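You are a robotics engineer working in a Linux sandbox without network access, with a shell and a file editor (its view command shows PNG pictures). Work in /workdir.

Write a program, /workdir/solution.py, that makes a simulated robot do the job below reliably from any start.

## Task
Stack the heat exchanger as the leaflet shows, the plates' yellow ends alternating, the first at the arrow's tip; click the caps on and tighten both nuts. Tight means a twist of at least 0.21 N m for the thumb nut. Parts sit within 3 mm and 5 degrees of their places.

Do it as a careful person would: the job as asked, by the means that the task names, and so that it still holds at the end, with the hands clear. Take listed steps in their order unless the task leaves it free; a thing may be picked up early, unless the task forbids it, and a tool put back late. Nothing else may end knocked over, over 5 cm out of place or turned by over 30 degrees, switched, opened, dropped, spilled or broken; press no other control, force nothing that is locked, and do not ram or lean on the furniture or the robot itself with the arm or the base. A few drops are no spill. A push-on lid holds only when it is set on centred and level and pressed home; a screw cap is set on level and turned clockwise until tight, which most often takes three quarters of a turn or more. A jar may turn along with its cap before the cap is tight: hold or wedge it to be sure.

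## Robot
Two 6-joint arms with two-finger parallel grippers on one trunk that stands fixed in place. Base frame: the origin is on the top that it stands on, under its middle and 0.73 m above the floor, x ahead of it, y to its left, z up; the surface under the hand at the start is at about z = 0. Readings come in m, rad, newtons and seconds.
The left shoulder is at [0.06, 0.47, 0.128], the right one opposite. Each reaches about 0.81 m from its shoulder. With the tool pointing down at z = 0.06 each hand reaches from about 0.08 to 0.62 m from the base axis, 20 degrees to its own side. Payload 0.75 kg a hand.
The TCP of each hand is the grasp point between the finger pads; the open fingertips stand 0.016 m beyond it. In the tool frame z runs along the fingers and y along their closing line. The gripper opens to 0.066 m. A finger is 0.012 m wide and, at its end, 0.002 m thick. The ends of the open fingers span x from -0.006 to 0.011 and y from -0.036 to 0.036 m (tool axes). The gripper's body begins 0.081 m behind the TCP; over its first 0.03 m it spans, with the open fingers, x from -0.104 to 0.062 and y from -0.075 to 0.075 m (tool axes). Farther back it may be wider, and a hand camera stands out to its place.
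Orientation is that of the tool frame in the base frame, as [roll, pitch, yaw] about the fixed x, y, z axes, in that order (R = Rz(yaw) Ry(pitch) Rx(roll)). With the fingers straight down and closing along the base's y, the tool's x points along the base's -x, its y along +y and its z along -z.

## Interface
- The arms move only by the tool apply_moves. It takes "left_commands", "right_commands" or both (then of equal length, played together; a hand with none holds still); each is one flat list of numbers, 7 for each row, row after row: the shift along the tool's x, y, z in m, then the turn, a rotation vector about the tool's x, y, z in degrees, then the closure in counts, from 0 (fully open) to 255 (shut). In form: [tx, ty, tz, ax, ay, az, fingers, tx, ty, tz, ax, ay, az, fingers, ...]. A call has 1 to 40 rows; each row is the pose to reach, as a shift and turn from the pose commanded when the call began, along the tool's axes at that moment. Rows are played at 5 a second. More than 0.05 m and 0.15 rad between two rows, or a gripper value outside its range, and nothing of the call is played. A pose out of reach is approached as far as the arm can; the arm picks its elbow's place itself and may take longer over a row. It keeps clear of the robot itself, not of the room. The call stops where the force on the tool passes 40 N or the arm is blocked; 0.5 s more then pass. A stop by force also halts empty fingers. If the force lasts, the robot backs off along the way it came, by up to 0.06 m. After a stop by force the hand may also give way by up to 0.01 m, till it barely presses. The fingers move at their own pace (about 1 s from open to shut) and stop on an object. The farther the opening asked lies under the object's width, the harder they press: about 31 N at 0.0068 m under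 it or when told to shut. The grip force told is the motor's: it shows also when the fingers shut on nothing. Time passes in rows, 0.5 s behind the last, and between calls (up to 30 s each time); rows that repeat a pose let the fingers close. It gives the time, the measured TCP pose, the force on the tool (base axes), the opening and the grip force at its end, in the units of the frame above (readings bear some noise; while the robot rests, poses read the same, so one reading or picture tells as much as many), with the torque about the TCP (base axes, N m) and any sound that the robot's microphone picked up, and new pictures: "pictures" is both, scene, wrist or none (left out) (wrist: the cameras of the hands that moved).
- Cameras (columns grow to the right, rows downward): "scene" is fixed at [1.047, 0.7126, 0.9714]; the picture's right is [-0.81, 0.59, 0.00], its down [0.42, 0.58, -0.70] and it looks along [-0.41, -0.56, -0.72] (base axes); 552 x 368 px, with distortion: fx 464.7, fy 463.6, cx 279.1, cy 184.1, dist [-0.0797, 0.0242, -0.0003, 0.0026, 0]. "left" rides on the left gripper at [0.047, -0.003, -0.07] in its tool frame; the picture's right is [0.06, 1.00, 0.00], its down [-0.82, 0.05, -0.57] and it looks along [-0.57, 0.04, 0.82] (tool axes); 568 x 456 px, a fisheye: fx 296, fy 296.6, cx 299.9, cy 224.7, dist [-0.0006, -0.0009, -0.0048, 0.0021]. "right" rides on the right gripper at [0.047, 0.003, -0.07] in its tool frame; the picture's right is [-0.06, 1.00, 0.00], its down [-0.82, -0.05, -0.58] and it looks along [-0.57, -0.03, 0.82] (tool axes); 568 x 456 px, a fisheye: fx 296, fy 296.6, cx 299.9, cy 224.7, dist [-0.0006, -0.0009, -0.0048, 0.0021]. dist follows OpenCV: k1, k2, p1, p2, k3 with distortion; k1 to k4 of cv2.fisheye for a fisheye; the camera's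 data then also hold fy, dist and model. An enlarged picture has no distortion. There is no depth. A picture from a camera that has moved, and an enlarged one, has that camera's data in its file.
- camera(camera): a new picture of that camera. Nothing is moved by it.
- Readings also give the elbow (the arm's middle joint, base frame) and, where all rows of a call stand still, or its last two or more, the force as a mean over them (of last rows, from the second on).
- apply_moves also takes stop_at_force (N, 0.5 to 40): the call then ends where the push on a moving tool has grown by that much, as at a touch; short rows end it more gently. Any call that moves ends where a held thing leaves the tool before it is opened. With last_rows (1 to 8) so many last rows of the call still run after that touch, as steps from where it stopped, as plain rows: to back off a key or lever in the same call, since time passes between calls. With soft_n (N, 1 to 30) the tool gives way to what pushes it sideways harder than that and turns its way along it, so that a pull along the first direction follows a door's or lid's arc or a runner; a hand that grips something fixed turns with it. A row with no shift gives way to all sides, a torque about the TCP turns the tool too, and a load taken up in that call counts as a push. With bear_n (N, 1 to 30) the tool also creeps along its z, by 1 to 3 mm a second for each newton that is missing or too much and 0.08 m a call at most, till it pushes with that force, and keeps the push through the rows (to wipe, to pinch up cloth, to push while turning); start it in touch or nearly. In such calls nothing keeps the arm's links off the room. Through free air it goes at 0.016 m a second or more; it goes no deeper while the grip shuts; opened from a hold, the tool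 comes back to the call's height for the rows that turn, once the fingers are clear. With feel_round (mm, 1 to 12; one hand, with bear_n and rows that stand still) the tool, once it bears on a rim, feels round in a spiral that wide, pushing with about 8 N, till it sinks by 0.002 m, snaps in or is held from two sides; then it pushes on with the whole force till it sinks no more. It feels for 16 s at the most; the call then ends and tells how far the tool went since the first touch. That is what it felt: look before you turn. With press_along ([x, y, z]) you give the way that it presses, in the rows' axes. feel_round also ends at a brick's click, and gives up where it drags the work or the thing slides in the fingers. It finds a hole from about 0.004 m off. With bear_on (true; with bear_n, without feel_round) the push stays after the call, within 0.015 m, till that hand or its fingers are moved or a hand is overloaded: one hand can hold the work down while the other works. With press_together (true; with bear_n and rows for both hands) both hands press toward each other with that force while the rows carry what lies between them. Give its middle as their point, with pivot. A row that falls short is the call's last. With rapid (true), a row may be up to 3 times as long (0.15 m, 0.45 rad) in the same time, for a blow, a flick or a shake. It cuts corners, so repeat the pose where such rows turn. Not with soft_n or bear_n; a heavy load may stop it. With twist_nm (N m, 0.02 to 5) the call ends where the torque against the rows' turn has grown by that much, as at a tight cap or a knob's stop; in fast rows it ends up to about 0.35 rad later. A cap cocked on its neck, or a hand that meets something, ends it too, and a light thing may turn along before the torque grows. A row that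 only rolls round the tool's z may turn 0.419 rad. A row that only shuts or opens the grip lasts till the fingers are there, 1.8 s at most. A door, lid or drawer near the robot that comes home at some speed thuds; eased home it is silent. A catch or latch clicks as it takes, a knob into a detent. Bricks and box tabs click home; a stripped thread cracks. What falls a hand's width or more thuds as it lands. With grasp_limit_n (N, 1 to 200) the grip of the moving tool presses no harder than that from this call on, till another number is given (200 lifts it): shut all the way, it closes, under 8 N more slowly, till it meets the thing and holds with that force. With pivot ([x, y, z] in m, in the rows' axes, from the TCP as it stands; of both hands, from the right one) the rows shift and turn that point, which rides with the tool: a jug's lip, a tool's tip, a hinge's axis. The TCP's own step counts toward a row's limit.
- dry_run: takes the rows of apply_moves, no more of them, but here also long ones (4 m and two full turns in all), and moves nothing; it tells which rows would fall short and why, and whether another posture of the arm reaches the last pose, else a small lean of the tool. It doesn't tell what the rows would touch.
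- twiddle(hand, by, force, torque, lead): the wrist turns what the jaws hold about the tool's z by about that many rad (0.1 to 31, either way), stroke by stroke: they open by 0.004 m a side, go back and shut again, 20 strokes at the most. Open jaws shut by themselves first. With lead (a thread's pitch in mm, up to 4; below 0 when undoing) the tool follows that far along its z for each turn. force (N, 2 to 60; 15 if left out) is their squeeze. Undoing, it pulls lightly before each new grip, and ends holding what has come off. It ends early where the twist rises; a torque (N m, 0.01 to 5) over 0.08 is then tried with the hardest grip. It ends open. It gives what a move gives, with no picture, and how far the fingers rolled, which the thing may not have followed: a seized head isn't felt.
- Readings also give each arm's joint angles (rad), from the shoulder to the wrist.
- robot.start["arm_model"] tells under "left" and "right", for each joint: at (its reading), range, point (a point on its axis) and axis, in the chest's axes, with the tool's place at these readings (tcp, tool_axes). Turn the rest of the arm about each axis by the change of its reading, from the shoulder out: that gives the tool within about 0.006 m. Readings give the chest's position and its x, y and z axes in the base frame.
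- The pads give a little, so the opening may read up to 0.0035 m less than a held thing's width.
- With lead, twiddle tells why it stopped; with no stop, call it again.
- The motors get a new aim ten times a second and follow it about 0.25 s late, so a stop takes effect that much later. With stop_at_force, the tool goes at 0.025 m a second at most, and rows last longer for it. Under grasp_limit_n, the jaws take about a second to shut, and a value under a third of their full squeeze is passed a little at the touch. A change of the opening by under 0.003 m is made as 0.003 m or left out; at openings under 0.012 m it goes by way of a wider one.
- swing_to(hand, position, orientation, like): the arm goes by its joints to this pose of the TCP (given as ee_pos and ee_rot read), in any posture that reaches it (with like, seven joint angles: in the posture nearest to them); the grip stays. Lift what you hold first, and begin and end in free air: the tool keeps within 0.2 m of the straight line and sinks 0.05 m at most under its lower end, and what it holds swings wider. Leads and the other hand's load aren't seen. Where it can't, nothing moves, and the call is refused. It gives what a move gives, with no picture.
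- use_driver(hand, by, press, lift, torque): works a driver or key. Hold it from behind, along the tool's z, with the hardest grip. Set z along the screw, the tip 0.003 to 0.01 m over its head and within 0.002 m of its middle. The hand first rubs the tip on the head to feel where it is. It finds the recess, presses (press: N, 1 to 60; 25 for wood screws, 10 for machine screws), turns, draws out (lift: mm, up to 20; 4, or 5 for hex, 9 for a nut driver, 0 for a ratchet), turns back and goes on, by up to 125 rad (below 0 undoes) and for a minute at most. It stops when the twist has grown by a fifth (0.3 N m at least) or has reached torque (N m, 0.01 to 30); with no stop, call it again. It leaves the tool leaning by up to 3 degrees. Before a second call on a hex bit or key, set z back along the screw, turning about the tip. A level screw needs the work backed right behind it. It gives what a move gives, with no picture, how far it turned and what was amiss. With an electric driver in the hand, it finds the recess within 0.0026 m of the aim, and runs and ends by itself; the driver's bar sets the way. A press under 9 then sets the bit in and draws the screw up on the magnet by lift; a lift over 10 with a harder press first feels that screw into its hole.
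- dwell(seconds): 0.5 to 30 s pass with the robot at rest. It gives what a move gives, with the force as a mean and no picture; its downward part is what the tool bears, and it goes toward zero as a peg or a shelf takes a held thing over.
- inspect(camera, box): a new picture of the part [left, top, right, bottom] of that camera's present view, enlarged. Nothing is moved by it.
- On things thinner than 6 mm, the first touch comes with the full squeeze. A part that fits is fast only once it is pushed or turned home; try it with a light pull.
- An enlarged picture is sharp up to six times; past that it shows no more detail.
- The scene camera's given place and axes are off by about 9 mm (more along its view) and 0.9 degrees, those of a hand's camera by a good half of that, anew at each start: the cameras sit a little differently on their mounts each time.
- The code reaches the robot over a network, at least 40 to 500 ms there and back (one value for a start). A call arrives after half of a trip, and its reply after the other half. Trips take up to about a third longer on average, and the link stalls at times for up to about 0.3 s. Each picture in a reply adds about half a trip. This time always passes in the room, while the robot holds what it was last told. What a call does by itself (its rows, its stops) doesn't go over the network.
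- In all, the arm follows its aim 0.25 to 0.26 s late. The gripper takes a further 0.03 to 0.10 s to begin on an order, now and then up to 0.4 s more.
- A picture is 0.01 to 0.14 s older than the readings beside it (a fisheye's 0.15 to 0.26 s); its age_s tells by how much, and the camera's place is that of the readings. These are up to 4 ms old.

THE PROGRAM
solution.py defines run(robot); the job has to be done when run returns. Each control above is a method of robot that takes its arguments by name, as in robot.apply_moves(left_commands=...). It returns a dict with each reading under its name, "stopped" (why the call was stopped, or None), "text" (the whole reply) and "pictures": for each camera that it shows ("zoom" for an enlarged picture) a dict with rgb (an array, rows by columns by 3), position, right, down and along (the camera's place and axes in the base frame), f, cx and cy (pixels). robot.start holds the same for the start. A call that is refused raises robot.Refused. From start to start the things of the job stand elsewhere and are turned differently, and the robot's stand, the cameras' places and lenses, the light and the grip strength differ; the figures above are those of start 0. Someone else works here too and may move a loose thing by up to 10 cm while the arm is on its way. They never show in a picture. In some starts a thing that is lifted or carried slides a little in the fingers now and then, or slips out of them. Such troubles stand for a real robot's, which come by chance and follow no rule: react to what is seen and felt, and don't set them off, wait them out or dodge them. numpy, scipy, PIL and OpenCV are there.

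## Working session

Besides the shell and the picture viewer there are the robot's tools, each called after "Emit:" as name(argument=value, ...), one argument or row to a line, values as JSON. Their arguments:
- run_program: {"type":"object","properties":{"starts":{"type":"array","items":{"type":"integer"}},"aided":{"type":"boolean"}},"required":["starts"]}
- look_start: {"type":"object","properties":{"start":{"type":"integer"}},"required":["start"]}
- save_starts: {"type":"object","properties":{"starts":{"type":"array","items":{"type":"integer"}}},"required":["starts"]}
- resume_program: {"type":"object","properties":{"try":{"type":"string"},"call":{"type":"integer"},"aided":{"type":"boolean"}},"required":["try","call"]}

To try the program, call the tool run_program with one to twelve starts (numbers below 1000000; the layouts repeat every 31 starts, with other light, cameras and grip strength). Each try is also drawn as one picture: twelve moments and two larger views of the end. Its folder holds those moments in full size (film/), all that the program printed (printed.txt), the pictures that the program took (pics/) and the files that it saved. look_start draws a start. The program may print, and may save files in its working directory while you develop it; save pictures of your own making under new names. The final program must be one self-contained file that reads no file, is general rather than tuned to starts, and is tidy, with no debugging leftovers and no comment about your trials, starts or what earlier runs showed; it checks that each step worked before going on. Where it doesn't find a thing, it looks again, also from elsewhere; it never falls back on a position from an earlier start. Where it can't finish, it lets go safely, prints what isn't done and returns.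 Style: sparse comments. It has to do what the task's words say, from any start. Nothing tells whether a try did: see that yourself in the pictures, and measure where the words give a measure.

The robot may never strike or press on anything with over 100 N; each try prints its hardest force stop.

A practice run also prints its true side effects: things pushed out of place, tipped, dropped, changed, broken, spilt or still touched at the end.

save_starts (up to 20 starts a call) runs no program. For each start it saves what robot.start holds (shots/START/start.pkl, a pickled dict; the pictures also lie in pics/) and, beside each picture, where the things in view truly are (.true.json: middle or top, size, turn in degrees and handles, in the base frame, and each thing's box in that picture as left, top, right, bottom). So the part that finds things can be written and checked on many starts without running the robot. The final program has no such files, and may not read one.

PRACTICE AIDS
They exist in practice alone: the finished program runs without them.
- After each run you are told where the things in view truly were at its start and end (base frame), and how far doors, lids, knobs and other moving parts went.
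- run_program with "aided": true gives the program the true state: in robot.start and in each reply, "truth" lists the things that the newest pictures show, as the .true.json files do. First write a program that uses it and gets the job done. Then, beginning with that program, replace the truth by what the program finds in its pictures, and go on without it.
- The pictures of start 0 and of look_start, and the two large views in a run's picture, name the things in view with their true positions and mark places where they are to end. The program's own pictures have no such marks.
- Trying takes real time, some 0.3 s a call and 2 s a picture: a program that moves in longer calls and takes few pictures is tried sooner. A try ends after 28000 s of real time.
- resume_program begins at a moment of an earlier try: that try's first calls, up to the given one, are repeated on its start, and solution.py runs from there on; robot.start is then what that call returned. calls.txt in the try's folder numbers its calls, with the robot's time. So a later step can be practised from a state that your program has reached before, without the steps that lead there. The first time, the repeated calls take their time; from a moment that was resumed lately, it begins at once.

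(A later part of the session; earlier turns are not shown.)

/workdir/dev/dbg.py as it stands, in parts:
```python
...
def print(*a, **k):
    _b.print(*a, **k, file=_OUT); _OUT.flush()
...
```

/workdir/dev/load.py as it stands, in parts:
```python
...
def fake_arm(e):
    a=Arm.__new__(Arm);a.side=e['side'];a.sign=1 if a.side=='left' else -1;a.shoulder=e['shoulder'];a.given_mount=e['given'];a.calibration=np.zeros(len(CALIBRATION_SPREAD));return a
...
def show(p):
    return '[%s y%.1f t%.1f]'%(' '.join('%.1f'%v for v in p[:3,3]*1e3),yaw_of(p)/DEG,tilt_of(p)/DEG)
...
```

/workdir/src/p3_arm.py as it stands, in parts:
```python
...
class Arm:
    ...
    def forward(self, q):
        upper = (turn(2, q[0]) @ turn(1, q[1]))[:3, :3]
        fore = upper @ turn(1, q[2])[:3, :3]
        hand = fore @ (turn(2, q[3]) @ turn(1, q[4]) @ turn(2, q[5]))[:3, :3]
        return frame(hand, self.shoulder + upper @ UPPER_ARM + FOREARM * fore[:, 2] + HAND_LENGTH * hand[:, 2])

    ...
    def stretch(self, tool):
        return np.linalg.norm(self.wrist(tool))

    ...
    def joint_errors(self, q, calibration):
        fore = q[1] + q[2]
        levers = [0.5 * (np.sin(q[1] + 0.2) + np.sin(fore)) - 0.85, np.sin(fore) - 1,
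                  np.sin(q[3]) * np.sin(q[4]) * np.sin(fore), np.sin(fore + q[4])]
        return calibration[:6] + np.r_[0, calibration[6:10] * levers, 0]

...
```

```bash
cd /workdir && cat runs/029_start104/out.txt | cut -c1-150 | head -120
```

```text
   nut [422.0 95.0 114.1 y-91.3 t0.2] 0.86 over base 87.3
== grip 0
   nut [420.8 94.2 113.6 y-91.3 t0.3] 0.78 over base 86.8
gripped 27.4 28.4 [ 0.2  0.2 -0.4] yaw [-85.0]
  step 0.28 twist 0.01 dq 12 moved 15 off [-0.1  0.1 -0.1] gap 27.4 [-2.  0.  0.] yaw [-100.0]
  step 0.28 twist 0.08 dq 13 moved 16 off [-0.3  0.2 -0.1] gap 27.4 [-2.  2.  1.] yaw [-116.0]
  step 0.28 twist 0.05 dq 12 moved 16 off [-0.4  0.4 -0.2] gap 27.4 [-2.  1. -1.] yaw [-132.0]
  step 0.28 twist 0.05 dq 13 moved 16 off [-0.4  0.6 -0.2] gap 27.4 [-1.  2.  1.] yaw [-148.0]
  step 0.28 twist 0.01 dq 14 moved 16 off [-0.6  0.5 -0.4] gap 27.4 [-1.  2. -1.] yaw [-164.0]
  step 0.28 twist 0.04 dq 13 moved 16 off [-0.6  0.6 -0.4] gap 27.4 [-5.  5. -5.] yaw [-180.0]
  step 0.28 twist 0.05 dq 15 moved 16 off [-0.4  0.8 -0.4] gap 27.4 [-4.  4. -4.] yaw [164.0]
  step 0.28 twist 0.08 dq 16 moved 16 off [-0.3  1.  -0.5] gap 27.4 [-3.  5. -4.] yaw [148.0]
  step 0.28 twist 0.06 dq 11 moved 16 off [-0.   1.2 -0.5] gap 27.4 [-2.  2. -4.] yaw [132.0]
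  step 0.28 twist 0.10 dq 13 moved 16 off [ 0.2  1.4 -0.6] gap 27.4 [ 2. -0.  2.] yaw [116.0]
  step 0.28 twist 0.10 dq 12 moved 16 off [ 0.4  1.4 -0.7] gap 27.4 [ 2. -1.  2.] yaw [100.0]
  step 0.28 twist 0.06 dq 19 moved 16 off [ 0.5  1.5 -0.5] gap 27.4 [ 1. -1. -2.] yaw [85.0]
  step 0.28 twist 0.12 dq 15 moved 16 off [ 0.7  1.4 -0.7] gap 27.4 [ 1.  0. -0.] yaw [69.0]
  step 0.28 twist 0.14 dq 20 moved 16 off [ 0.8  1.2 -0.6] gap 27.4 [ 0. -1. -7.] yaw [53.0]
  step 0.28 twist 0.12 dq 18 moved 16 off [ 1.   1.1 -0.7] gap 27.4 [ 3. -3. -0.] yaw [37.0]
  step 0.28 twist 0.09 dq 18 moved 16 off [ 1.1  0.6 -0.9] gap 27.4 [ 1. -1. -5.] yaw [21.0]
  step 0.28 twist 0.11 dq 20 moved 16 off [ 1.1  0.3 -1. ] gap 27.4 [ 2. -2. -3.] yaw [5.0]
== grip 1
   nut [421.0 94.0 112.8 y-91.3 t0.4] 0.74 over base 86.0
gripped 27.4 27.8 [-0.1  1.2  0.3] yaw [6.0]
  step 0.28 twist 0.14 dq 12 moved 15 off [ 0.1  0.1 -0.1] gap 27.4 [ 0. -1.  0.] yaw [-9.0]
  step 0.28 twist 0.09 dq 18 moved 16 off [ 0.2  0.1 -0.1] gap 27.4 [ 4. -4.  2.] yaw [-24.0]
  step 0.28 twist 0.16 dq 15 moved 16 off [ 0.2  0.1 -0.2] gap 27.4 [ 1. -1.  0.] yaw [-40.0]
  step 0.28 twist 0.43 dq 35 moved 15 off [-0.2 -0.3 -0.1] gap 27.6 [-2.  1.  1.] yaw [-48.0]
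  step 0.28 twist 0.20 dq 20 moved 17 off [-3.  -0.2 -0.2] gap 26.9 [-6.  3.  0.] yaw [-48.0]
  step 0.28 twist 0.06 dq 10 moved 17 off [-5.4  1.3  0.2] gap 25.1 [-10.   9.   5.] yaw [-48.0]
== grip 2
   nut [421.8 93.8 112.7 y-91.3 t0.4] 0.78 over base 85.9
gripped 27.4 27.6 [-0.  -0.3  1.3] yaw [-48.0]
  step 0.28 twist 0.09 dq 16 moved 15 off [-1.4 -1.5 -0. ] gap 27.6 [-4.  0.  0.] yaw [-48.0]
  step 0.28 twist -0.05 dq 12 moved 16 off [-5.  -4.5 -0. ] gap 25.3 [-5.  1. -1.] yaw [-48.0]
== grip 3
   nut [421.7 94.2 112.7 y-91.3 t0.3] 0.72 over base 85.9
gripped 27.1 28.2 [ 0.2 -0.3 -0.6] yaw [-48.0]
  step 0.28 twist 0.08 dq 8 moved 16 off [-1.4 -1.5  0. ] gap 27.4 [-1. -1. -0.] yaw [-48.0]
  step 0.28 twist 0.23 dq 16 moved 16 off [-4.6 -4.9  0.3] gap 25.8 [-5. -1. -0.] yaw [-48.0]
== back
   nut [422.8 95.9 112.3 y-91.3 t0.1] 0.62 over base 85.6
gripped 28.1 28.4 [-0.1  0.   0.3] yaw [-48.0]
  step -0.75 twist -0.18 dq -16 moved -42 off [-0.5  0.2  0.1] gap 28.1 [ 1. -2.  4.] yaw [-7.0]
  step -0.75 twist -0.10 dq -13 moved -43 off [-1.  -0.1  0.4] gap 28.1 [-3.  3.  0.] yaw [36.0]
== again 14 0.12 -2.4
   nut [421.6 94.4 112.7 y-91.3 t0.2] 0.72 over base 85.9
gripped 27.4 28.2 [ 0.2 -0.2 -0.8] yaw [36.0]
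  step 0.12 twist 0.15 dq 21 moved 6 off [-0.1 -0.   0. ] gap 27.4 [-1.  2. -5.] yaw [31.0]
  step 0.12 twist 0.14 dq 14 moved 7 off [-0.2 -0.1 -0.1] gap 27.4 [-1. -0. -1.] yaw [24.0]
  step 0.12 twist 0.12 dq 12 moved 7 off [-0.4 -0.1 -0.1] gap 27.4 [-0.  1.  0.] yaw [17.0]
  step 0.12 twist 0.11 dq 16 moved 7 off [-0.4 -0.1 -0.1] gap 27.1 [-2.  1. -2.] yaw [11.0]
  step 0.12 twist 0.14 dq 19 moved 7 off [-0.6  0.1 -0.3] gap 27.1 [0. 0. 3.] yaw [4.0]
  step 0.12 twist 0.15 dq 16 moved 7 off [-0.7  0.2 -0.3] gap 27.1 [ 1. -1.  5.] yaw [-3.0]
  step 0.12 twist 0.14 dq 15 moved 7 off [-0.8  0.3 -0.4] gap 27.1 [ 0. -1.  6.] yaw [-10.0]
  step 0.12 twist 0.17 dq 18 moved 7 off [-0.8  0.3 -0.3] gap 27.1 [-3.  3. -2.] yaw [-16.0]
  step 0.12 twist 0.19 dq 18 moved 7 off [-0.9  0.5 -0.3] gap 27.1 [-3.  3.  1.] yaw [-23.0]
  step 0.12 twist 0.21 dq 22 moved 7 off [-0.9  0.6 -0.4] gap 27.1 [-2.  3.  1.] yaw [-29.0]
  step 0.12 twist 0.19 dq 18 moved 7 off [-0.9  0.7 -0.5] gap 27.1 [-2.  2.  1.] yaw [-36.0]
  step 0.12 twist 0.19 dq 23 moved 7 off [-0.8  0.8 -0.5] gap 27.1 [-2.  2. -0.] yaw [-42.0]
  step 0.12 twist 0.28 dq 22 moved 7 off [-0.7  0.8 -0.5] gap 27.1 [-2.  2. -3.] yaw [-48.0]
  step 0.12 twist 0.43 dq 33 moved 6 off [-0.7  0.9 -0.5] gap 27.6 [-3.  3.  1.] yaw [-48.0]
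  step 0.12 twist 0.39 dq 36 moved 7 off [-1.9  1.4 -0.5] gap 27.8 [-6.  6.  1.] yaw [-48.0]
  step 0.12 twist 0.31 dq 30 moved 7 off [-2.3  2.3 -0.4] gap 27.1 [-7.  7.  4.] yaw [-48.0]
== back
   nut [423.0 95.4 112.3 y-91.3 t0.2] 0.68 over base 85.6
gripped 28.1 28.4 [0.4 1.  0.6] yaw [-48.0]
  step -0.75 twist -0.08 dq -15 moved -42 off [-1.   0.5 -0.1] gap 28.1 [ 1. -1.  6.] yaw [-6.0]
  step -0.75 twist -0.14 dq -10 moved -43 off [-2.3  0.3  0.1] gap 28.1 [-1.  2.  2.] yaw [37.0]
== again 11 0.12 -0.5
   nut [421.7 95.3 112.3 y-91.3 t0.7] 0.68 over base 85.6
gripped 28.1 27.8 [-0.2 -0.   0.4] yaw [37.0]
  step 0.12 twist 0.12 dq 15 moved 6 off [ 0.1 -0.1  0.1] gap 28.1 [-2.  2. -0.] yaw [31.0]
  step 0.12 twist 0.13 dq 14 moved 7 off [ 0.1 -0.1  0.1] gap 28.1 [-2.  3. -0.] yaw [24.0]
  step 0.12 twist 0.12 dq 14 moved 7 off [0.1 0.1 0. ] gap 28.1 [ 4. -1.  0.] yaw [17.0]
  step 0.12 twist 0.17 dq 16 moved 7 off [ 0.1  0.1 -0.1] gap 28.1 [ 2. -2. -1.] yaw [9.0]
  step 0.12 twist 0.14 dq 14 moved 7 off [ 0.2  0.1 -0. ] gap 28.1 [-3.  2. -1.] yaw [3.0]
  step 0.12 twist 0.17 dq 17 moved 7 off [0.2 0.1 0. ] gap 28.1 [-2.  2.  0.] yaw [-4.0]
  step 0.12 twist 0.20 dq 16 moved 7 off [ 0.3  0.1 -0.1] gap 28.1 [-1.  3.  0.] yaw [-11.0]
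  step 0.12 twist 0.19 dq 17 moved 7 off [ 0.3  0.2 -0.1] gap 28.1 [-2.  2. -1.] yaw [-18.0]
  step 0.12 twist 0.14 dq 15 moved 7 off [ 0.4  0.2 -0.1] gap 28.1 [-2.  2.  0.] yaw [-25.0]
  step 0.12 twist 0.15 dq 14 moved 7 off [ 0.4  0.2 -0.1] gap 28.1 [-1.  2.  0.] yaw [-32.0]
  step 0.12 twist 0.22 dq 17 moved 7 off [ 0.5  0.3 -0.2] gap 28.1 [ 3. -2. -0.] yaw [-38.0]
  step 0.12 twist 0.19 dq 20 moved 7 off [ 0.5  0.3 -0.2] gap 28.1 [ 3. -2.  0.] yaw [-45.0]
  step 0.12 twist 0.22 dq 19 moved 7 off [ 0.6  0.4 -0.2] gap 28.1 [ 2. -0.  1.] yaw [-48.0]
  step 0.12 twist 0.16 dq 16 moved 7 off [ 1.2  1.1 -0.1] gap 27.4 [2. 1. 1.] yaw [-48.0]
  step 0.12 twist 0.32 dq 28 moved 6 off [ 1.2  1.1 -0.1] gap 27.4 [ 2. -0. -0.] yaw [-48.0]
  step 0.12 twist 0.32 dq 23 moved 7 off [2. 2. 0.] gap 27.6 [ 5. -1. -0.] yaw [-48.0]
== back
   nut [422.7 95.6 112.5 y-91.3 t0.2] 0.6 over base 85.8
gripped 28.1 28.3 [ 0.1  0.2 -1.3] yaw [-48.0]
  step -0.75 twist -0.16 dq -17 moved -42 off [-0.5  0.3  0.2] gap 28.1 [ 0. -0.  1.] yaw [-6.0]
  step -0.75 twist -0.11 dq -14 moved -43 off [-1.3 -0.2  0.5] gap 28.1 [-2.  2. -0.] yaw [37.0]
== again 14 0.28 1
   nut [422.4 95.5 111.8 y-91.3 t0.7] 0.61 over base 85.0
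gripped 28.1 27.6 [-0.1 -0.   0.7] yaw [37.0]
  step 0.28 twist 0.13 dq 14 moved 15 off [ 0.1 -0.1  0. ] gap 28.1 [ 0. -1. -8.] yaw [21.0]
  step 0.28 twist 0.15 dq 19 moved 16 off [ 0.2 -0.1 -0.1] gap 28.1 [ 3. -2. -0.] yaw [6.0]
  step 0.28 twist 0.12 dq 15 moved 16 off [ 0.3 -0.3 -0.1] gap 28.1 [-1.  1. -9.] yaw [-10.0]
  step 0.28 twist 0.18 dq 15 moved 16 off [ 0.2 -0.3 -0.2] gap 28.1 [ 3. -5. -3.] yaw [-27.0]
  step 0.28 twist 0.15 dq 12 moved 16 off [ 0.2 -0.4 -0.2] gap 28.1 [ 1. -2. -6.] yaw [-43.0]
  step 0.28 twist 0.11 dq 15 moved 16 off [-0.3 -0.4 -0.4] gap 27.8 [-2.  1. -3.] yaw [-48.0]
  step 0.28 twist 0.42 dq 38 moved 15 off [ 0.5 -0.7 -0.2] gap 27.6 [ 3. -3. -2.] yaw [-48.0]
```

```bash
cd /workdir && grep -n -A200 "^nut 16" runs/028_start100/out.txt | cut -c1-170 | head -150
```

```text
202:nut 16: right cost 17 [568.7 -312.2 22.7 y15.0 t0.2] lean 8 t=867.8
203-   before grip [567.8 -315.0 22.3 y15.0 t0.2] -> [568.2 -314.6 21.5 y15.0 t0.2] s0.74 v1.00
204-   gripped gap 27.4 force [ 1.68 -0.15  5.81] off [ 1.1  0.3  1.8  3.4 -0.1 -1.7]
205-   in hand [-0.7  0.2  3.1  0.1  0.5 -0. ] s0.60 v0.83 bite 14.7 gap 27.4 force [6.68 6.74 1.28]
206-   hover [[-0.4, 0.2, 7.4]]
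207-   in hand [ 1.1 -0.1 -2.1 -0.  -0.1  0. ] s0.77 v0.83 bite 12.6 gap 27.4 force [5.58 6.2  1.56]
208-   entered [[-0.1, -0.1, -7.6]]
209-   placed [-0.1  0.3 -0.5 -0.2  1.2  0. ] 0.67
210-## state 439_done t=904.4
211-nut 17: right cost 43 [628.5 -313.7 21.3 y120.0 t0.2] lean 40 t=904.4
212-   before grip [630.7 -312.9 21.3 y120.0 t0.2] -> [630.2 -313.0 21.5 y120.0 t0.1] s0.62 v1.00
213-   gripped gap 27.8 force [-2.92 -1.23  1.18] off [-1.2 -0.1  0.8 -4.8 -2.9  0.1]
214-   in hand [-0.9  0.  -0.5  0.   0.3  0. ] s0.73 v0.92 bite 11.8 gap 27.8 force [0.44 0.79 1.37]
215-   hover [[-0.4, -0.1, 4.9]]
216-   in hand [-0.  -0.  -0.1 -0.  -0.   0. ] s0.73 v0.92 bite 11.6 gap 27.8 force [1.43 4.03 4.75]
217-   entered [[0.4, 0.7, 0.5]]
218-   in hand [ 0.1 -0.   0.1  0.   0.  -0. ] s0.79 v0.92 bite 11.8 gap 27.8 force [-0.07  0.16 -2.78]
219-   hover [[0.0, 0.3, 7.2]]
220-   in hand [-0.2  0.1 -0.   0.   0.5 -0. ] s0.76 v0.92 bite 11.8 gap 27.8 force [-3.07 -4.37  7.29]
221-   entered [[-0.4, -0.1, -8.7]]
222-   placed [ 0.6  0.5  0.3 -0.8  0.1 -0. ] 0.64
223-## state 462_done t=946.2
224-   nut None None over base None
225-TROUBLE call 465 t=952 pic 141 step 18 right at [422.5 -33.8 135.1 y5.6 t179.7]: the nut isn't seen on its rod
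226-   nut None None over base None
227-TROUBLE call 469 t=959 pic 142 step 18 right at [420.4 -31.8 130.1 y6.0 t179.0]: the nut isn't seen on its rod
228-   nut None None over base None
229-TROUBLE call 473 t=966 pic 143 step 18 right at [422.1 -32.1 126.2 y5.8 t178.9]: the nut isn't seen on its rod
230-   nut [419.8 -35.8 115.0 y-88.8 t0.1] 0.86 over base 93.2
231-   turn 0.12 twist -0.02 walk 0.4 gap 27.4 z 102.2 force [-4. -6. -4.]
232-   turn 1.60 twist 0.02 walk 1.8 gap 27.4 z 103.6 force [-1. -2. -4.]
233-   turn 1.60 twist -0.04 walk 2.3 gap 27.4 z 104.1 force [-1. -2. -3.]
234-   turn 1.48 twist 0.02 walk 1.1 gap 27.4 z 104.1 force [-4. -5. -2.]
235-   turn 1.60 twist -0.02 walk 1.0 gap 27.4 z 99.8 force [-3. -4.  0.]
236-   turn 1.60 twist 0.01 walk 1.5 gap 27.4 z 98.5 force [-4. -4. -3.]
237-   turn 1.60 twist 0.02 walk 1.5 gap 27.4 z 99.6 force [-1. -0. -1.]
238-   turn 1.60 twist -0.00 walk 0.3 gap 27.8 z 95.2 force [-1. -1. -1.]
239-   turn 1.60 twist 0.04 walk 0.3 gap 27.8 z 94.9 force [ 1.  0. -0.]
240-   turn 1.60 twist 0.01 walk 0.6 gap 27.7 z 93.9 force [2. 2. 1.]
241-   turn 1.60 twist 0.01 walk 0.6 gap 27.8 z 98.7 force [3. 1. 3.]
242-   turn 1.60 twist 0.02 walk 0.5 gap 27.8 z 97.2 force [-4. -6. -7.]
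243-   turn 1.60 twist 0.02 walk 0.7 gap 27.8 z 99.0 force [-0.  1. -0.]
244-   turn 1.60 twist 0.05 walk 0.1 gap 27.8 z 96.8 force [-2. -2. -1.]
245-   turn 1.60 twist 0.00 walk 0.5 gap 27.8 z 100.6 force [-0. -1.  1.]
246-   turn 1.60 twist 0.02 walk 0.1 gap 27.8 z 97.6 force [4. 4. 2.]
247-   turn 1.60 twist -0.00 walk 1.7 gap 27.4 z 94.6 force [-5. -6.  0.]
248-   turn 1.60 twist 0.05 walk 2.3 gap 27.4 z 94.7 force [-3. -2.  0.]
249-   turn 1.60 twist 0.05 walk 1.6 gap 27.4 z 93.6 force [0. 1. 0.]
250-   turn 1.60 twist 0.04 walk 2.2 gap 27.1 z 92.7 force [-4. -4. -0.]
251-   turn 1.60 twist 0.03 walk 2.2 gap 27.1 z 92.1 force [-3. -3. -3.]
252-   turn 1.60 twist 0.04 walk 1.9 gap 27.1 z 92.4 force [-5. -6. -8.]
253-   turn 1.60 twist 0.03 walk 1.1 gap 27.2 z 93.0 force [-7. -6. -2.]
254-   turn 1.60 twist 0.02 walk 1.6 gap 27.2 z 92.5 force [-4. -4. -1.]
255-   turn 1.60 twist 0.07 walk 1.4 gap 27.2 z 92.4 force [-1. -2. -3.]
256-   turn 1.60 twist 0.03 walk 1.0 gap 27.4 z 91.1 force [0. 1. 0.]
257-   turn 1.60 twist 0.05 walk 1.0 gap 27.4 z 91.0 force [-4. -2. -7.]
258-   turn 1.60 twist 0.03 walk 0.6 gap 27.4 z 90.9 force [  0.  -1. -10.]
259-   turn 1.60 twist 0.00 walk 1.1 gap 27.4 z 92.6 force [2. 2. 2.]
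260-   turn 1.60 twist 0.04 walk 0.9 gap 27.4 z 92.1 force [1. 2. 2.]
261-   turn 1.60 twist 0.02 walk 1.2 gap 27.4 z 91.8 force [4. 5. 2.]
262-   turn 1.60 twist 0.05 walk 0.4 gap 27.7 z 91.7 force [-3. -4. -6.]
263-   turn 1.60 twist 0.07 walk 0.4 gap 27.7 z 91.4 force [-4. -4. -4.]
264-   turn 1.60 twist 0.04 walk 0.6 gap 27.7 z 91.1 force [-0. -1. -1.]
265-   turn 1.60 twist 0.05 walk 0.7 gap 27.8 z 92.5 force [-2. -1. -4.]
266-   turn 1.60 twist 0.07 walk 1.2 gap 27.8 z 91.9 force [1. 3. 0.]
267-   turn 1.60 twist 0.03 walk 1.3 gap 27.8 z 91.8 force [ 2.  3. -4.]
268-   turn 1.60 twist 0.06 walk 0.4 gap 27.8 z 92.2 force [ 0. -0. -0.]
269-   turn 1.60 twist 0.08 walk 0.7 gap 27.8 z 92.1 force [-4. -3. -1.]
270-   turn 1.60 twist 0.17 walk 0.4 gap 27.8 z 91.9 force [-1. -2.  0.]
271-   turn 0.83 twist 0.26 walk 0.1 gap 27.8 z 91.3 force [0. 2. 0.]
272-   turn 0.12 twist 0.21 walk 0.0 gap 27.8 z 91.3 force [0. 1. 0.]
273-   turn 0.12 twist 0.23 walk 0.2 gap 27.8 z 91.2 force [5. 4. 2.]
274-   turn 0.12 twist 0.23 walk 0.1 gap 27.8 z 91.2 force [ 2.  4. -1.]
275-   turn 0.15 twist 0.26 walk 0.1 gap 27.8 z 91.5 force [0. 1. 0.]
276-   turn 0.12 twist 0.22 walk 0.0 gap 27.8 z 91.5 force [-1. -2.  0.]
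277-   turn 0.12 twist 0.15 walk 0.2 gap 27.8 z 91.8 force [-4. -4. -1.]
278-   turn 0.12 twist 0.07 walk 0.2 gap 27.4 z 91.9 force [-2. -2. -0.]
279-   turn 0.34 twist 0.28 walk 0.2 gap 27.2 z 92.0 force [4. 4. 0.]
280-   turn 0.12 twist 0.27 walk 0.4 gap 27.2 z 92.3 force [-1. -1.  1.]
281-   turn 0.12 twist 0.31 walk 0.1 gap 27.4 z 92.3 force [-0. -1.  0.]
282-   turn 0.12 twist 0.31 walk 0.1 gap 27.4 z 92.6 force [-5. -7. -2.]
283-   turn 0.12 twist 0.31 walk 0.4 gap 27.4 z 92.4 force [1. 1. 3.]
284-   turn 0.12 twist 0.32 walk 0.1 gap 27.4 z 92.6 force [-1. -4. -0.]
285-   turn 0.12 twist 0.33 walk 0.0 gap 27.4 z 92.5 force [-1. -0.  2.]
286-   turn 0.12 twist 0.34 walk 0.4 gap 27.4 z 92.4 force [3. 2. 2.]
287-   turn 0.12 twist 0.35 walk 0.1 gap 27.4 z 92.5 force [ 1. -0.  1.]
288-   turn 0.12 twist 0.28 walk 0.1 gap 27.4 z 92.7 force [-1. -0. -0.]
289-   turn 0.12 twist 0.42 walk 0.2 gap 27.4 z 92.8 force [-1. -0.  2.]
290-   nut None None over base None
291-TROUBLE call 641 t=1249 pic 145 step 18 right at [422.6 -32.3 136.3 y-178.7 t179.8]: the nut isn't seen on its rod
292-   nut None None over base None
293-TROUBLE call 646 t=1263 pic 146 step 18 right at [421.4 -31.7 130.8 y6.0 t179.2]: the nut isn't seen on its rod
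294-   nut None None over base None
295-TROUBLE call 650 t=1270 pic 147 step 18 right at [421.9 -30.4 132.3 y5.9 t179.7]: the nut isn't seen on its rod
296-Not done: tightening the nuts, and all after it, as the nut isn't seen on its rod.
```

```bash
cd /workdir && sed -n '462,480p' runs/028_start100/calls.txt | cut -c1-260; head -8 runs/028_start100/out.txt | cut -c1-200; cat > /tmp/a.py <<'E'
exec(open('/workdir/dev/load.py').read())
L=pickle.load(open('/workdir/runs/028_start100/log.pkl','rb'))
for i in range(138,len(L)):
    e=L[i];a=fake_arm(e);a.calibration=e['calibration']
    print(i,e['side'],np.round(e['read'],3),'stretch read %.4f true %.4f'%(a.stretch(a.forward(e['read'])),a.stretch(e['tool'])),show(e['tool']), np.round(a.joint_errors(e['read'],a.calibration),3))
E
python3 /tmp/a.py
```

```text
462 946.5 s inspect
463 948.0 s apply_moves
464 952.3 s apply_moves
465 952.5 s inspect
466 954.8 s apply_moves
467 956.1 s apply_moves
468 959.0 s apply_moves
469 959.2 s inspect
470 961.6 s apply_moves
471 962.9 s apply_moves
472 965.7 s apply_moves
473 966.0 s inspect
474 968.3 s apply_moves
475 969.6 s apply_moves
476 972.4 s apply_moves
477 972.6 s inspect
478 975.1 s apply_moves
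479 976.5 s apply_moves
480 977.8 s apply_moves
   fingers [ 0.2  0.7 -4.6  2.1  9.5 -5.1] 0.88
   fingers [ 0.8  0.3  2.1  3.   9.3 -3.4] 0.91
   calibration left [ -3.6  11.7  -4.2  69.5  12.9 -16.1 -16.2 -36.6   2.   -0.4  -1.3  -3.3   4.1 -10.1   5.4   5.9]
   calibration right [ 39.4  16.4  -4.7 -53.4 -88.2  34.9   0.2 -11.2  -5.6  -0.6  -0.5   1.6  -1.1  -4.4   2.2   4.9]
   54 views, 10 landmarks, misfit 0.21 0.69 mat 0.0078
   stock plate [8, 7, 6, 6, 6, 5, 5, 5, 4]
   stock cover [6]
   stock cap [8, 8, 7, 7]
138 right [ 1.09  0.78  0.85 -0.41  1.03 -2.42] stretch read 0.5735 true 0.5739 [405.3 99.6 117.3 y31.1 t140.2] [ 0.04  0.02 -0.01 -0.05 -0.09  0.04]
139 right [ 1.09  0.79  0.74 -0.38  1.13 -2.47] stretch read 0.5835 true 0.5839 [406.7 100.1 147.3 y30.8 t140.3] [ 0.04  0.02 -0.01 -0.05 -0.09  0.04]
140 right [ 0.84  0.94  0.34  0.05  1.95 -2.4 ] stretch read 0.6045 true 0.6046 [422.5 -33.8 135.1 y5.6 t179.7] [ 0.04  0.02 -0.   -0.05 -0.09  0.04]
141 right [ 0.84  0.97  0.29  0.05  1.97 -2.4 ] stretch read 0.6053 true 0.6053 [420.4 -31.8 130.1 y6.0 t179.0] [ 0.04  0.02 -0.   -0.05 -0.09  0.04]
142 right [ 0.84  0.97  0.3   0.05  1.96 -2.4 ] stretch read 0.6051 true 0.6052 [422.1 -32.1 126.2 y5.8 t178.9] [ 0.04  0.02 -0.   -0.05 -0.09  0.04]
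143 right [ 0.84  1.    0.2   0.06  2.02 -2.4 ] stretch read 0.6059 true 0.6059 [421.6 -32.5 139.7 y5.9 t179.9] [ 0.04  0.02 -0.   -0.05 -0.09  0.04]
144 right [0.84 0.97 0.27 0.05 1.98 0.82] stretch read 0.6055 true 0.6056 [422.6 -32.3 136.3 y-178.7 t179.8] [ 0.04  0.02 -0.   -0.05 -0.09  0.04]
145 right [ 0.84  0.98  0.27  0.06  1.98 -2.4 ] stretch read 0.6055 true 0.6056 [421.4 -31.7 130.8 y6.0 t179.2] [ 0.04  0.02 -0.   -0.05 -0.09  0.04]
146 right [ 0.84  0.99  0.25  0.05  1.99 -2.4 ] stretch read 0.6058 true 0.6058 [421.9 -30.4 132.3 y5.9 t179.7] [ 0.04  0.02 -0.   -0.05 -0.09  0.04]
```

```bash
cd /workdir && for s in 101 103 108 109; do echo "== $s"; grep -E "^cap|press|snap|TROUBLE|placed" runs/028_start$s/out.txt | awk '/^cap/{on=1} /^sleeve/{on=0} on' | cut -c1-120 | head -34; done
```

```text
== 101
cap 10: left cost 41 [611.0 330.7 27.9 y90.0 t0.0] lean 24 t=708.1
   press 5 [-3.47  3.96  5.48] [-0.2  0.5 -0.5  9.5 -4.4  2.1]
   press 10 [ 3.45 -1.77 14.8 ] [-0.1  0.3 -1.  11.2  0.6  4.2]
   reply: heard: snap
   press 15 [ 4.46 -3.84 16.5 ] [ 0.4  0.5 -1.7 11.3 -2.3  2.2]
   placed [ 0.   0.3 -0.9 -0.1  0.2  0. ] 1.0
cap 11: left cost 24 [551.2 330.0 27.1 y-15.0 t0.0] lean 12 t=749.2
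   press 5 [ 2.56 -4.03  9.31] [ 1.4 -0.4 -0.5 -0.1 -3.9  5.4]
   press 10 [ 1.22 -0.54 12.06] [ 1.8 -0.2 -0.7 -2.1 -4.   5.8]
   press 15 [ 6.19 -7.23 18.17] [ 2.1 -0.5 -0.9 -2.2 -3.   5.8]
   reply: heard: snap
   press 20 [ 6.49 -6.51 18.32] [ 1.8 -0.4 -1.9 -0.2 -2.9  3.4]
   placed [ 0.8 -0.2 -0.9 -2.1 -5.5 -0. ] 0.95
cap 12: left cost 6 [608.5 386.3 27.0 y-15.0 t0.2] lean 0 t=793.7
   press 5 [ 7.86 -6.3  13.15] [ 0.   0.6 -0.7 -2.6 -4.1  3.4]
   press 10 [ 5.82 -4.02 13.58] [-0.1  0.7 -0.8 -2.7 -2.1 -0.6]
   press 15 [ 5.02 -3.2  15.33] [-0.2  0.8 -0.9 -2.6 -2.1  4.4]
   reply: heard: snap
   press 20 [ 8.75 -7.33 20.79] [ 0.6  0.8 -2.  -4.6 -4.2  1.3]
   placed [-0.6  1.2 -1.  -0.9 -3.2 -0. ] 1.0
cap 13: left cost 13 [549.7 272.2 25.6 y-15.0 t0.2] lean 0 t=836.1
   press 5 [1.14 1.06 5.84] [0.2 0.9 0.3 0.3 0.2 6.2]
   reply: heard: snap
   press 10 [ 4.42 -3.   12.47] [ 0.9  0.5 -0.9  0.2  1.3  3.2]
   placed [ 0.7  1.6 -0.8 -0.6 -2.6 -0. ] 1.0
   placed [ 0.3  0.2  0.1  1.6  0.  -0. ] 0.95
   placed [-0.5  1.   0.5  2.2 -7.8  0. ] 0.95
   placed [-0.   0.6 -0.5  0.1  1.4  0. ] 0.74
   placed [ 0.7  1.1 -0.2  0.6 -0.1  0. ] 0.72
TROUBLE call 597 t=1177 pic 147 step 18 right at [417.3 -37.5 140.9 y95.1 t179.0]: the nut isn't tight
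== 103
cap 10: left cost 41 [610.8 320.4 28.6 y-120.0 t0.0] lean 24 t=550.0
   press 5 [ 1.54 -1.33  7.06] [-0.   0.2 -0.2  3.   0.4  0.1]
   press 10 [-0.16  0.44 10.  ] [ 0.3  1.2 -0.3  7.8 -2.3 -3.1]
   reply: heard: snap
   press 15 [ 4.73 -4.86 15.55] [ 1.   1.  -4.2 12.6 -4.1  2.2]
   placed [ 1.2  0.2 -0.4 -0.1  0.1  0. ] 1.0
cap 11: left cost 25 [552.5 320.4 27.9 y-15.0 t0.0] lean 12 t=599.2
   press 5 [ 0.63 -1.48  7.05] [1.  0.4 0.2 1.5 0.1 4.6]
   press 10 [ 2.9  -4.81 13.74] [ 1.6  0.2 -0.3 -0.4 -2.   5. ]
   press 15 [-0.81  1.92 14.44] [ 1.8  0.2 -0.6 -0.4 -3.   5. ]
   reply: heard: snap
   press 20 [ 2.85 -4.29 17.74] [ 1.7  0.6 -1.7 -3.1 -7.   3.4]
   placed [ 0.1  0.5 -0.9  1.3 -4.9  0. ] 0.98
cap 12: left cost 8 [610.2 376.7 27.6 y-15.0 t0.2] lean 0 t=641.5
   press 5 [-0.09  1.37  5.41] [ 0.3  0.1  0.2 -1.2 -1.4 -2.8]
   press 10 [ 2.54 -0.43 10.44] [ 0.2  0.2 -0.  -1.2 -1.5 -2.7]
   press 15 [ 7.06 -5.93 18.38] [-0.1  0.4 -2.4 -1.2  0.6 -1.5]
   press 20 [ 2.03 -0.16 17.03] [-0.3  0.5 -2.5 -1.2  0.6 -1.5]
   press 25 [ 4.86 -3.73 22.46] [-0.4  0.5 -2.6 -1.3  1.5 -1.5]
   press 30 [ 1.33  0.58 25.65] [-0.4  0.5 -2.8 -3.3  1.4 -1.5]
   press 35 [ 1.69  0.12 30.45] [-0.4  0.5 -2.9 -1.5  5.5 -2.7]
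   press 40 [ 0.52  1.86 31.19] [-0.5  0.4 -3.  -2.6  9.4 -1. ]
TROUBLE call 359 t=683 pic 107 step 12 left at [430.5 61.4 88.8 y149.7 t179.7]: the left arm was stopped in row 3 (left 
cap 12: left cost 8 [610.4 376.9 27.1 y-15.0 t0.2] lean 0 t=701.5
   press 5 [ 2.84 -1.14  9.15] [ 0.9  0.9 -0.2 -0.5 -3.5 -1.1]
   press 10 [ 5.73 -2.86 16.2 ] [ 0.8  0.6 -0.6 -2.2 -8.4  3.3]
   press 15 [ 3.4  -0.96 16.12] [ 0.8  0.6 -0.7 -2.2 -8.4  3.3]
   press 20 [ 1.06  1.21 18.77] [ 0.   1.  -3.5 -0.5 -1.2  6.3]
   press 25 [ 2.87 -0.66 23.87] [ 0.   1.  -3.6 -4.5 -0.5  6.3]
   press 30 [ 6.87 -4.86 32.05] [ 0.   1.  -3.8 -6.6  1.4  6.2]
   press 35 [ 1.11  1.07 32.56] [ 0.   1.  -3.8 -6.6  1.4  6.2]
TROUBLE call 393 t=735 pic 114 step 12 left at [429.9 61.7 88.8 y149.8 t179.8]: the left arm was stopped in row 3 (left 
cap 12: left cost 8 [610.4 377.8 27.3 y-15.0 t0.3] lean 0 t=753.2
   press 5 [1.   0.46 7.39] [ 0.5  0.5 -0.2  0.4 -5.5  0.9]
== 108
cap 10: left cost 41 [609.7 334.7 28.9 y-105.0 t0.0] lean 16 t=823.3
   press 5 [ 1.12 -0.56 10.55] [-0.4  0.1 -0.9  1.3  0.1 -0.9]
   press 10 [ 2.99 -2.01 14.59] [-0.1  0.3 -1.1  1.7 -3.9 -0.9]
   press 15 [ 7.25 -7.4  19.31] [ 0.1  0.4 -1.4  1.7 -3.9 -0.9]
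   reply: heard: snap
   press 20 [ 7.44 -8.27 20.95] [ 0.2  0.2 -2.3  1.8 -4.9 -0.9]
   placed [-0.7  0.3 -0.9  0.8 -5.6  0. ] 1.0
cap 11: left cost 24 [551.9 332.7 27.3 y-15.0 t0.5] lean 12 t=882.2
   press 5 [ 3.35 -4.98 12.31] [ 0.7  0.7 -0.5  2.1  0.   2.1]
   press 10 [ 4.53 -6.57 16.87] [ 1.5  0.6 -1.   1.4 -3.1  0.4]
   reply: heard: snap
   press 15 [ 6.01 -7.43 16.55] [ 1.8  0.4 -1.9 -0.5 -3.3  0.8]
   placed [ 0.4  0.4 -0.7 -0.1 -5.8 -0. ] 1.0
cap 12: left cost 5 [547.9 281.4 27.6 y-15.0 t0.2] lean 0 t=929.4
   press 5 [ 6.11 -4.08 13.2 ] [-0.  -0.  -0.1 -1.   0.2  2. ]
   press 10 [ 4.21 -1.41 14.52] [-0.2  0.2 -0.3 -1.   0.2  3. ]
   press 15 [ 7.62 -5.7  18.84] [-0.6  0.3 -1.7 -1.3  2.2  1. ]
   press 20 [ 5.04 -3.14 20.23] [-0.9  0.5 -3.  -0.3  4.2  7.1]
   press 25 [ 4.18 -1.68 22.78] [-0.9  0.5 -3.1 -0.5  6.2  7.1]
   press 30 [ 9.22 -6.92 32.54] [-0.9  0.5 -3.3 -0.5  6.2  7.1]
TROUBLE call 495 t=974 pic 134 step 12 left at [433.0 72.2 87.4 y151.2 t179.8]: the left arm was stopped in row 3 (left 
cap 12: left cost 5 [548.7 276.9 27.3 y-15.0 t0.5] lean 0 t=993.6
   press 5 [ 5.43 -4.55  7.73] [ 0.3  0.5 -0.3  2.1 -0.6  3.9]
   press 10 [ 7.96 -6.58 16.6 ] [ 0.3  0.5 -0.8  6.7 -6.2  3. ]
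   press 15 [ 6.31 -5.67 16.45] [ 0.2  0.5 -1.   6.7 -6.2  3. ]
   press 20 [ 4.92 -5.73 18.38] [-1.5  0.5 -5.6  9.6  5.1  2. ]
   press 25 [ 6.61 -6.47 23.41] [-1.5  0.4 -5.8  9.6  5.1  2. ]
   press 30 [10.63 -9.6  32.53] [-1.6  0.4 -6.1  9.4  7.1  2. ]
   press 35 [ 6.31 -5.96 32.6 ] [-1.4  0.8 -6.4  7.5  4.9  2. ]
TROUBLE call 533 t=1038 pic 141 step 12 left at [432.5 72.8 87.4 y151.0 t179.8]: the left arm was stopped in row 3 (left
cap 12: left cost 5 [549.1 276.8 27.7 y-15.0 t0.6] lean 0 t=1057.0
   press 5 [-0.1   2.76  7.17] [ 0.1  0.1 -0.2  2.4  1.   1.3]
   press 10 [ 4.98 -1.62 12.78] [ 0.1  0.3 -0.4  2.4  1.   1.3]
   press 15 [ 4.7  -2.17 17.31] [ 0.2  0.3 -0.8  2.4  1.   1.3]
== 109
cap 10: left cost 42 [618.2 320.0 28.6 y-120.0 t0.0] lean 28 t=564.3
   press 5 [0.54 0.03 9.22] [ 0.1  0.5 -0.2  4.4  2.1  3.5]
   press 10 [ 3.04 -2.63 14.52] [ 0.5  0.6 -0.7  5.2  0.1  3.1]
   reply: heard: snap
   press 15 [ 1.48 -1.84 14.8 ] [ 0.6  0.8 -1.6 11.2 -3.9  5. ]
   placed [ 1.1  1.3 -1.2  0.3 -0.1  0. ] 1.0
cap 11: left cost 27 [557.6 320.8 28.6 y-0.0 t0.0] lean 12 t=613.6
   press 5 [ 1.79 -2.47  8.56] [ 0.5 -0.5 -0.1  1.7 -2.6  2.2]
   press 10 [ 3.63 -6.08 14.63] [ 0.9 -0.5 -0.5  1.7 -3.6  2.2]
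   press 15 [ 0.33 -1.43 15.23] [ 1.5 -0.5 -1.5  1.6 -7.5  3.2]
   press 20 [ 4.53 -7.69 19.95] [  2.6  -0.6  -4.9  -3.7 -12.4   0. ]
   press 25 [  6.75 -10.15  26.32] [  2.7  -0.7  -5.1  -3.6 -10.4  -0.1]
   press 30 [ 4.36 -7.34 28.42] [  2.7  -0.7  -5.3  -3.6 -10.4  -0.1]
   press 35 [ 5.51 -9.61 32.85] [  2.6  -0.6  -5.3  -5.5 -10.3   0.3]
   press 40 [ 5.73 -9.08 36.16] [  2.7  -0.7  -5.5  -7.6 -10.3  -1.4]
TROUBLE call 332 t=661 pic 102 step 11 left at [395.8 -3.8 88.7 y-30.9 t168.4]: the cap doesn't click
cap 11: left cost 27 [554.9 323.1 27.1 y-15.0 t0.7] lean 12 t=686.8
   press 5 [ 0.94 -1.6   9.81] [ 0.6  0.2 -0.1  1.  -2.4  5. ]
   press 10 [ 1.56 -2.13 14.05] [ 0.8  0.1 -0.2  1.  -2.4  5. ]
   press 15 [ 1.75 -2.87 18.45] [ 1.1  0.  -0.6 -1.  -4.3  5.4]
   reply: heard: snap
   press 20 [ 2.73 -4.33 20.02] [ 1.   0.2 -1.8 -1.  -2.3  3.2]
   placed [ 1.4 -0.3 -1.4  0.9 -5.7  0. ] 1.0
cap 12: left cost 11 [556.1 264.7 26.2 y-15.0 t0.2] lean 0 t=725.2
   reply: heard: snap
   press 5 [ 3.76 -3.5  11.62] [ 0.7  0.4 -1.5 -0.2 -5.7 -0.7]
   placed [-0.7  1.4 -0.8 -0.9 -1.7 -0. ] 1.0
cap 13: left cost 17 [618.2 376.4 27.2 y-15.0 t0.1] lean 0 t=764.2
   press 5 [-0.93  0.64  7.57] [ 0.7  0.9  0.2 -1.2 -2.   3.8]
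   reply: heard: snap
   press 10 [ 0.87 -1.11 12.68] [ 0.9  0.3 -0.9 -3.2 -3.9  3.7]
   placed [ 0.9  1.7 -1.1 -0.9 -2.4 -0. ] 1.0
   placed [ 0.4  0.7  0.3  1.   2.2 -0. ] 0.97
   placed [-0.2 -0.2  0.7  0.3 -5.7 -0. ] 0.99
```

```bash
cd /workdir && grep -H "TROUBLE" runs/028_start*/out.txt | grep -v "step 18" | cut -c10-230; for s in 101 102 108 111; do grep -B6 -A6 "left the tool" runs/028_start$s/out.txt | head -14 | cut -c1-200; echo; done
```

```text
start101/out.txt:TROUBLE call 225 t=503 pic 75 step 7 right at [416.4 -94.6 146.2 y-149.4 t168.0]: the right arm was stopped in row 33 (right hand): the held thing left the tool; the commanded pose is now the 
start102/out.txt:TROUBLE call 258 t=526 pic 82 step 8 left at [424.9 184.9 135.3 y-172.8 t172.6]: the left arm was stopped in row 9 (left hand): the held thing left the tool; the commanded pose is now the mea
start103/out.txt:TROUBLE call 359 t=683 pic 107 step 12 left at [430.5 61.4 88.8 y149.7 t179.7]: the left arm was stopped in row 3 (left hand): the force on the tool passed its limit at 42 N (the readings ar
start103/out.txt:TROUBLE call 393 t=735 pic 114 step 12 left at [429.9 61.7 88.8 y149.8 t179.8]: the left arm was stopped in row 3 (left hand): the force on the tool passed its limit at 40 N (the readings ar
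start103/out.txt:TROUBLE call 429 t=788 pic 121 step 12 left at [429.6 61.8 88.6 y150.0 t179.8]: the left arm was stopped in row 3 (left hand): the force on the tool passed its limit at 41 N (the readings ar
start103/out.txt:TROUBLE call 464 t=842 pic 128 step 12 left at [429.7 62.5 88.7 y150.1 t179.7]: the cap doesn't click
start103/out.txt:TROUBLE call 502 t=898 pic 135 step 12 left at [429.1 62.9 89.3 y149.6 t179.8]: the cap doesn't click
start103/out.txt:TROUBLE call 538 t=952 pic 142 step 12 left at [428.7 63.1 88.8 y150.0 t179.7]: the cap doesn't click
start105/out.txt:TROUBLE call 411 t=787 pic 116 step 14 right at [564.8 -255.9 78.7 y-90.1 t167.9]: the sleeve is no longer where it was
start108/out.txt:TROUBLE call 132 t=324 pic 47 step 3 left at [459.8 319.2 86.1 y149.0 t179.5]: the left arm was stopped in row 10 (left hand): the held thing left the tool; the commanded pose is now the me
start108/out.txt:TROUBLE call 165 t=376 pic 52 step 3 left at [417.5 31.5 116.8 y91.0 t179.5]: the plate isn't seen in the fingers
start108/out.txt:TROUBLE call 178 t=404 pic 55 step 3 left at [449.7 357.7 70.0 y157.9 t179.7]: the plate is no longer where it was
start108/out.txt:TROUBLE call 339 t=678 pic 96 step 7 left at [412.3 25.9 143.9 y90.2 t178.3]: the plate doesn't go on
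start108/out.txt:TROUBLE call 495 t=974 pic 134 step 12 left at [433.0 72.2 87.4 y151.2 t179.8]: the left arm was stopped in row 3 (left hand): the force on the tool passed its limit at 40 N (the readings ar
start108/out.txt:TROUBLE call 533 t=1038 pic 141 step 12 left at [432.5 72.8 87.4 y151.0 t179.8]: the left arm was stopped in row 3 (left hand): the force on the tool passed its limit at 40 N (the readings ar
start108/out.txt:TROUBLE call 565 t=1093 pic 148 step 12 left at [431.8 72.8 87.3 y151.2 t179.5]: the cap doesn't click
start108/out.txt:TROUBLE call 597 t=1148 pic 155 step 12 left at [432.7 72.5 88.0 y151.2 t179.7]: the cap doesn't click
start108/out.txt:TROUBLE call 631 t=1206 pic 162 step 12 left at [431.9 73.1 87.3 y151.1 t179.6]: the cap doesn't click
start108/out.txt:TROUBLE call 644 t=1232 pic 165 step 12 left at [611.5 390.4 74.0 y164.9 t179.4]: the cap is no longer where it was
start109/out.txt:TROUBLE call 332 t=661 pic 102 step 11 left at [395.8 -3.8 88.7 y-30.9 t168.4]: the cap doesn't click
start111/out.txt:TROUBLE call 137 t=295 pic 50 step 2 right at [418.3 6.0 54.6 y90.7 t137.9]: the plate sticks on its way down
start111/out.txt:TROUBLE call 198 t=402 pic 68 step 4 right at [437.8 -378.7 49.3 y-179.6 t160.7]: the right arm was stopped in row 4 (right hand): the held thing left the tool; the commanded pose is now the m
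start111/out.txt:TROUBLE call 209 t=422 pic 70 step 4 right at [434.8 -379.7 74.9 y-179.8 t160.4]: the plate is no longer where it was
   in hand [ 0. -0.  0. -0.  0. -0.] s0.99 v0.94 bite 8.3 gap 53.0 force [ 1.06 -2.29 11.15]
   placed [-0.5 -0.7  0.9 -0.9  2.9  0.1] 0.99
## state 214_done t=467.8
plate 7: right cost 50 [420.0 -210.2 23.4 y0.6 t0.0] lean 20 t=431.1
   before grip [420.0 -210.2 23.0 y0.5 t0.6] -> [420.1 -210.6 23.0 y0.4 t0.5] s0.99 v1.00
   gripped gap 53.0 force [0.19 0.31 7.23] off [ 0.4  0.  -0.3 -0.   1.2  1.7]
   reply: stopped in row 33 (right hand): the held thing left the tool; the commanded pose is now the measured one
TROUBLE call 225 t=503 pic 75 step 7 right at [416.4 -94.6 146.2 y-149.4 t168.0]: the right arm was stopped in row 33 (right hand): the held thing left the tool; the commanded pose is now the 
   new plate [421.1 -101.5 26.1 y-144.4 t6.7] s0.87
## state 229_cleared t=508.3
plate 7: left cost 43 [416.1 193.1 23.7 y-179.4 t0.0] lean 8 t=475.3
   before grip [416.1 192.9 23.1 y-179.4 t0.3] -> [415.9 192.9 23.2 y-179.4 t0.3] s1.00 v0.94
   gripped gap 53.0 force [-2.57  2.19  0.13] off [ 1.1  1.3  0.1 -7.  -0.6 -3.4]
   in hand [ 0.5  0.5 -0.2 -1.1 -4.  -1.9] s1.00 v0.94 bite 11.6 gap 53.0 force [-0.39  0.74 -0.5 ]

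   in hand [ 0.   0.   0.  -0.2 -0.  -0. ] s1.00 v1.00 bite 6.7 gap 53.2 force [0.99 0.63 2.05]
   placed [-0.2 -0.8  0.4 -2.5  2.9 -0.2] 1.0
## state 248_done t=501.2
plate 8: left cost 33 [417.2 194.7 25.5 y-179.0 t0.0] lean 8 t=457.6
   before grip [417.0 194.4 25.2 y-179.0 t0.3] -> [416.8 194.5 25.0 y-178.9 t0.3] s0.99 v0.94
   gripped gap 53.2 force [ 1.11 -1.17  5.96] off [-0.1 -0.5 -0.4  4.9 -2.8  0.2]
   reply: stopped in row 9 (left hand): the held thing left the tool; the commanded pose is now the measured one
TROUBLE call 258 t=526 pic 82 step 8 left at [424.9 184.9 135.3 y-172.8 t172.6]: the left arm was stopped in row 9 (left hand): the held thing left the tool; the commanded pose is now the mea
   new plate [418.7 194.7 24.9 y-179.5 t0.7] s0.92
## state 262_cleared t=530.8
plate 8: left cost 33 [418.7 194.7 24.9 y-179.5 t0.7] lean 8 t=530.8
   before grip [418.6 194.5 25.3 y-179.4 t0.4] -> [418.6 194.6 25.1 y-179.4 t0.3] s0.99 v0.94
   gripped gap 53.2 force [ 1.02 -0.1   5.1 ] off [ 0.   0.2  0.8  3.2 -1.2 -0. ]
   in hand [-0.6 -0.2  1.3 -2.2  3.8 -1.2] s1.00 v0.92 bite 12.6 gap 53.2 force [ 1.4  -1.21  0.88]

   in hand [-0.   0.   0.  -0.2 -0.5 -0.1] s0.99 v0.94 bite 11.6 gap 53.0 force [-0.19 -1.18  2.81]
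   placed [ 0.   0.2  0.5  1.4 -0.6 -4.4] 0.99
## state 122_done t=296.6
plate 3: left cost 36 [411.2 445.3 24.3 y-179.1 t0.0] lean 0 t=259.9
   before grip [410.9 445.6 24.4 y-179.1 t0.3] -> [410.8 445.3 24.3 y-179.2 t0.3] s0.92 v0.94
   gripped gap 53.0 force [-0.54 -0.86  4.27] off [ 0.9 -0.5  0.6  1.8 -1.7 -0.3]
   reply: stopped in row 10 (left hand): the held thing left the tool; the commanded pose is now the measured one
TROUBLE call 132 t=324 pic 47 step 3 left at [459.8 319.2 86.1 y149.0 t179.5]: the left arm was stopped in row 10 (left hand): the held thing left the tool; the commanded pose is now the me
   new plate [446.9 363.1 23.6 y158.8 t0.6] s0.96
## state 136_cleared t=329.2
plate 3: left cost 36 [446.9 363.1 23.6 y158.8 t0.6] lean 0 t=329.2
   before grip [446.7 362.8 24.1 y158.9 t0.3] -> [446.6 362.8 24.5 y158.9 t0.3] s1.00 v0.94
   gripped gap 53.0 force [-5.26  4.66 23.76] off [ -2.    5.9  -7.   -9.9 -18.4   3.9]
   in hand [ 0.2 -0.1 -0.4  6.2  9.5 -1.2] s0.97 v0.91 bite 4.2 gap 53.0 force [-7.65 16.07  0.23]

   in hand [-0.  -0.  -0.   0.7  0.4 -0. ] s1.00 v0.84 bite 10.4 gap 52.9 force [0.23 1.05 4.68]
   placed [ 0.2 -0.   0.9 -0.8  3.8 -3.8] 1.0
## state 190_done t=385.1
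plate 4: right cost 41 [418.4 -378.3 24.8 y0.1 t0.0] lean 20 t=385.1
   before grip [417.8 -378.3 24.4 y0.1 t0.3] -> [417.4 -378.5 24.7 y0.2 t0.3] s1.00 v0.94
   gripped gap 52.9 force [1.31 0.08 4.47] off [-0.5 -0.3 -0.1 -0.9  0.3 -2.7]
   reply: stopped in row 4 (right hand): the held thing left the tool; the commanded pose is now the measured one
TROUBLE call 198 t=402 pic 68 step 4 right at [437.8 -378.7 49.3 y-179.6 t160.7]: the right arm was stopped in row 4 (right hand): the held thing left the tool; the commanded pose is now the m
## state 206_cleared t=415.1
plate 4: right cost 41 [417.4 -378.5 24.7 y0.2 t0.3] lean 20 t=415.1
   new plate [420.3 -402.6 24.7 y-19.9 t0.4] s1.00
TROUBLE call 209 t=422 pic 70 step 4 right at [434.8 -379.7 74.9 y-179.8 t160.4]: the plate is no longer where it was
## state 212_cleared t=426.1
plate 4: right cost 41 [420.5 -402.6 24.7 y-20.0 t0.8] lean 20 t=426.1
```

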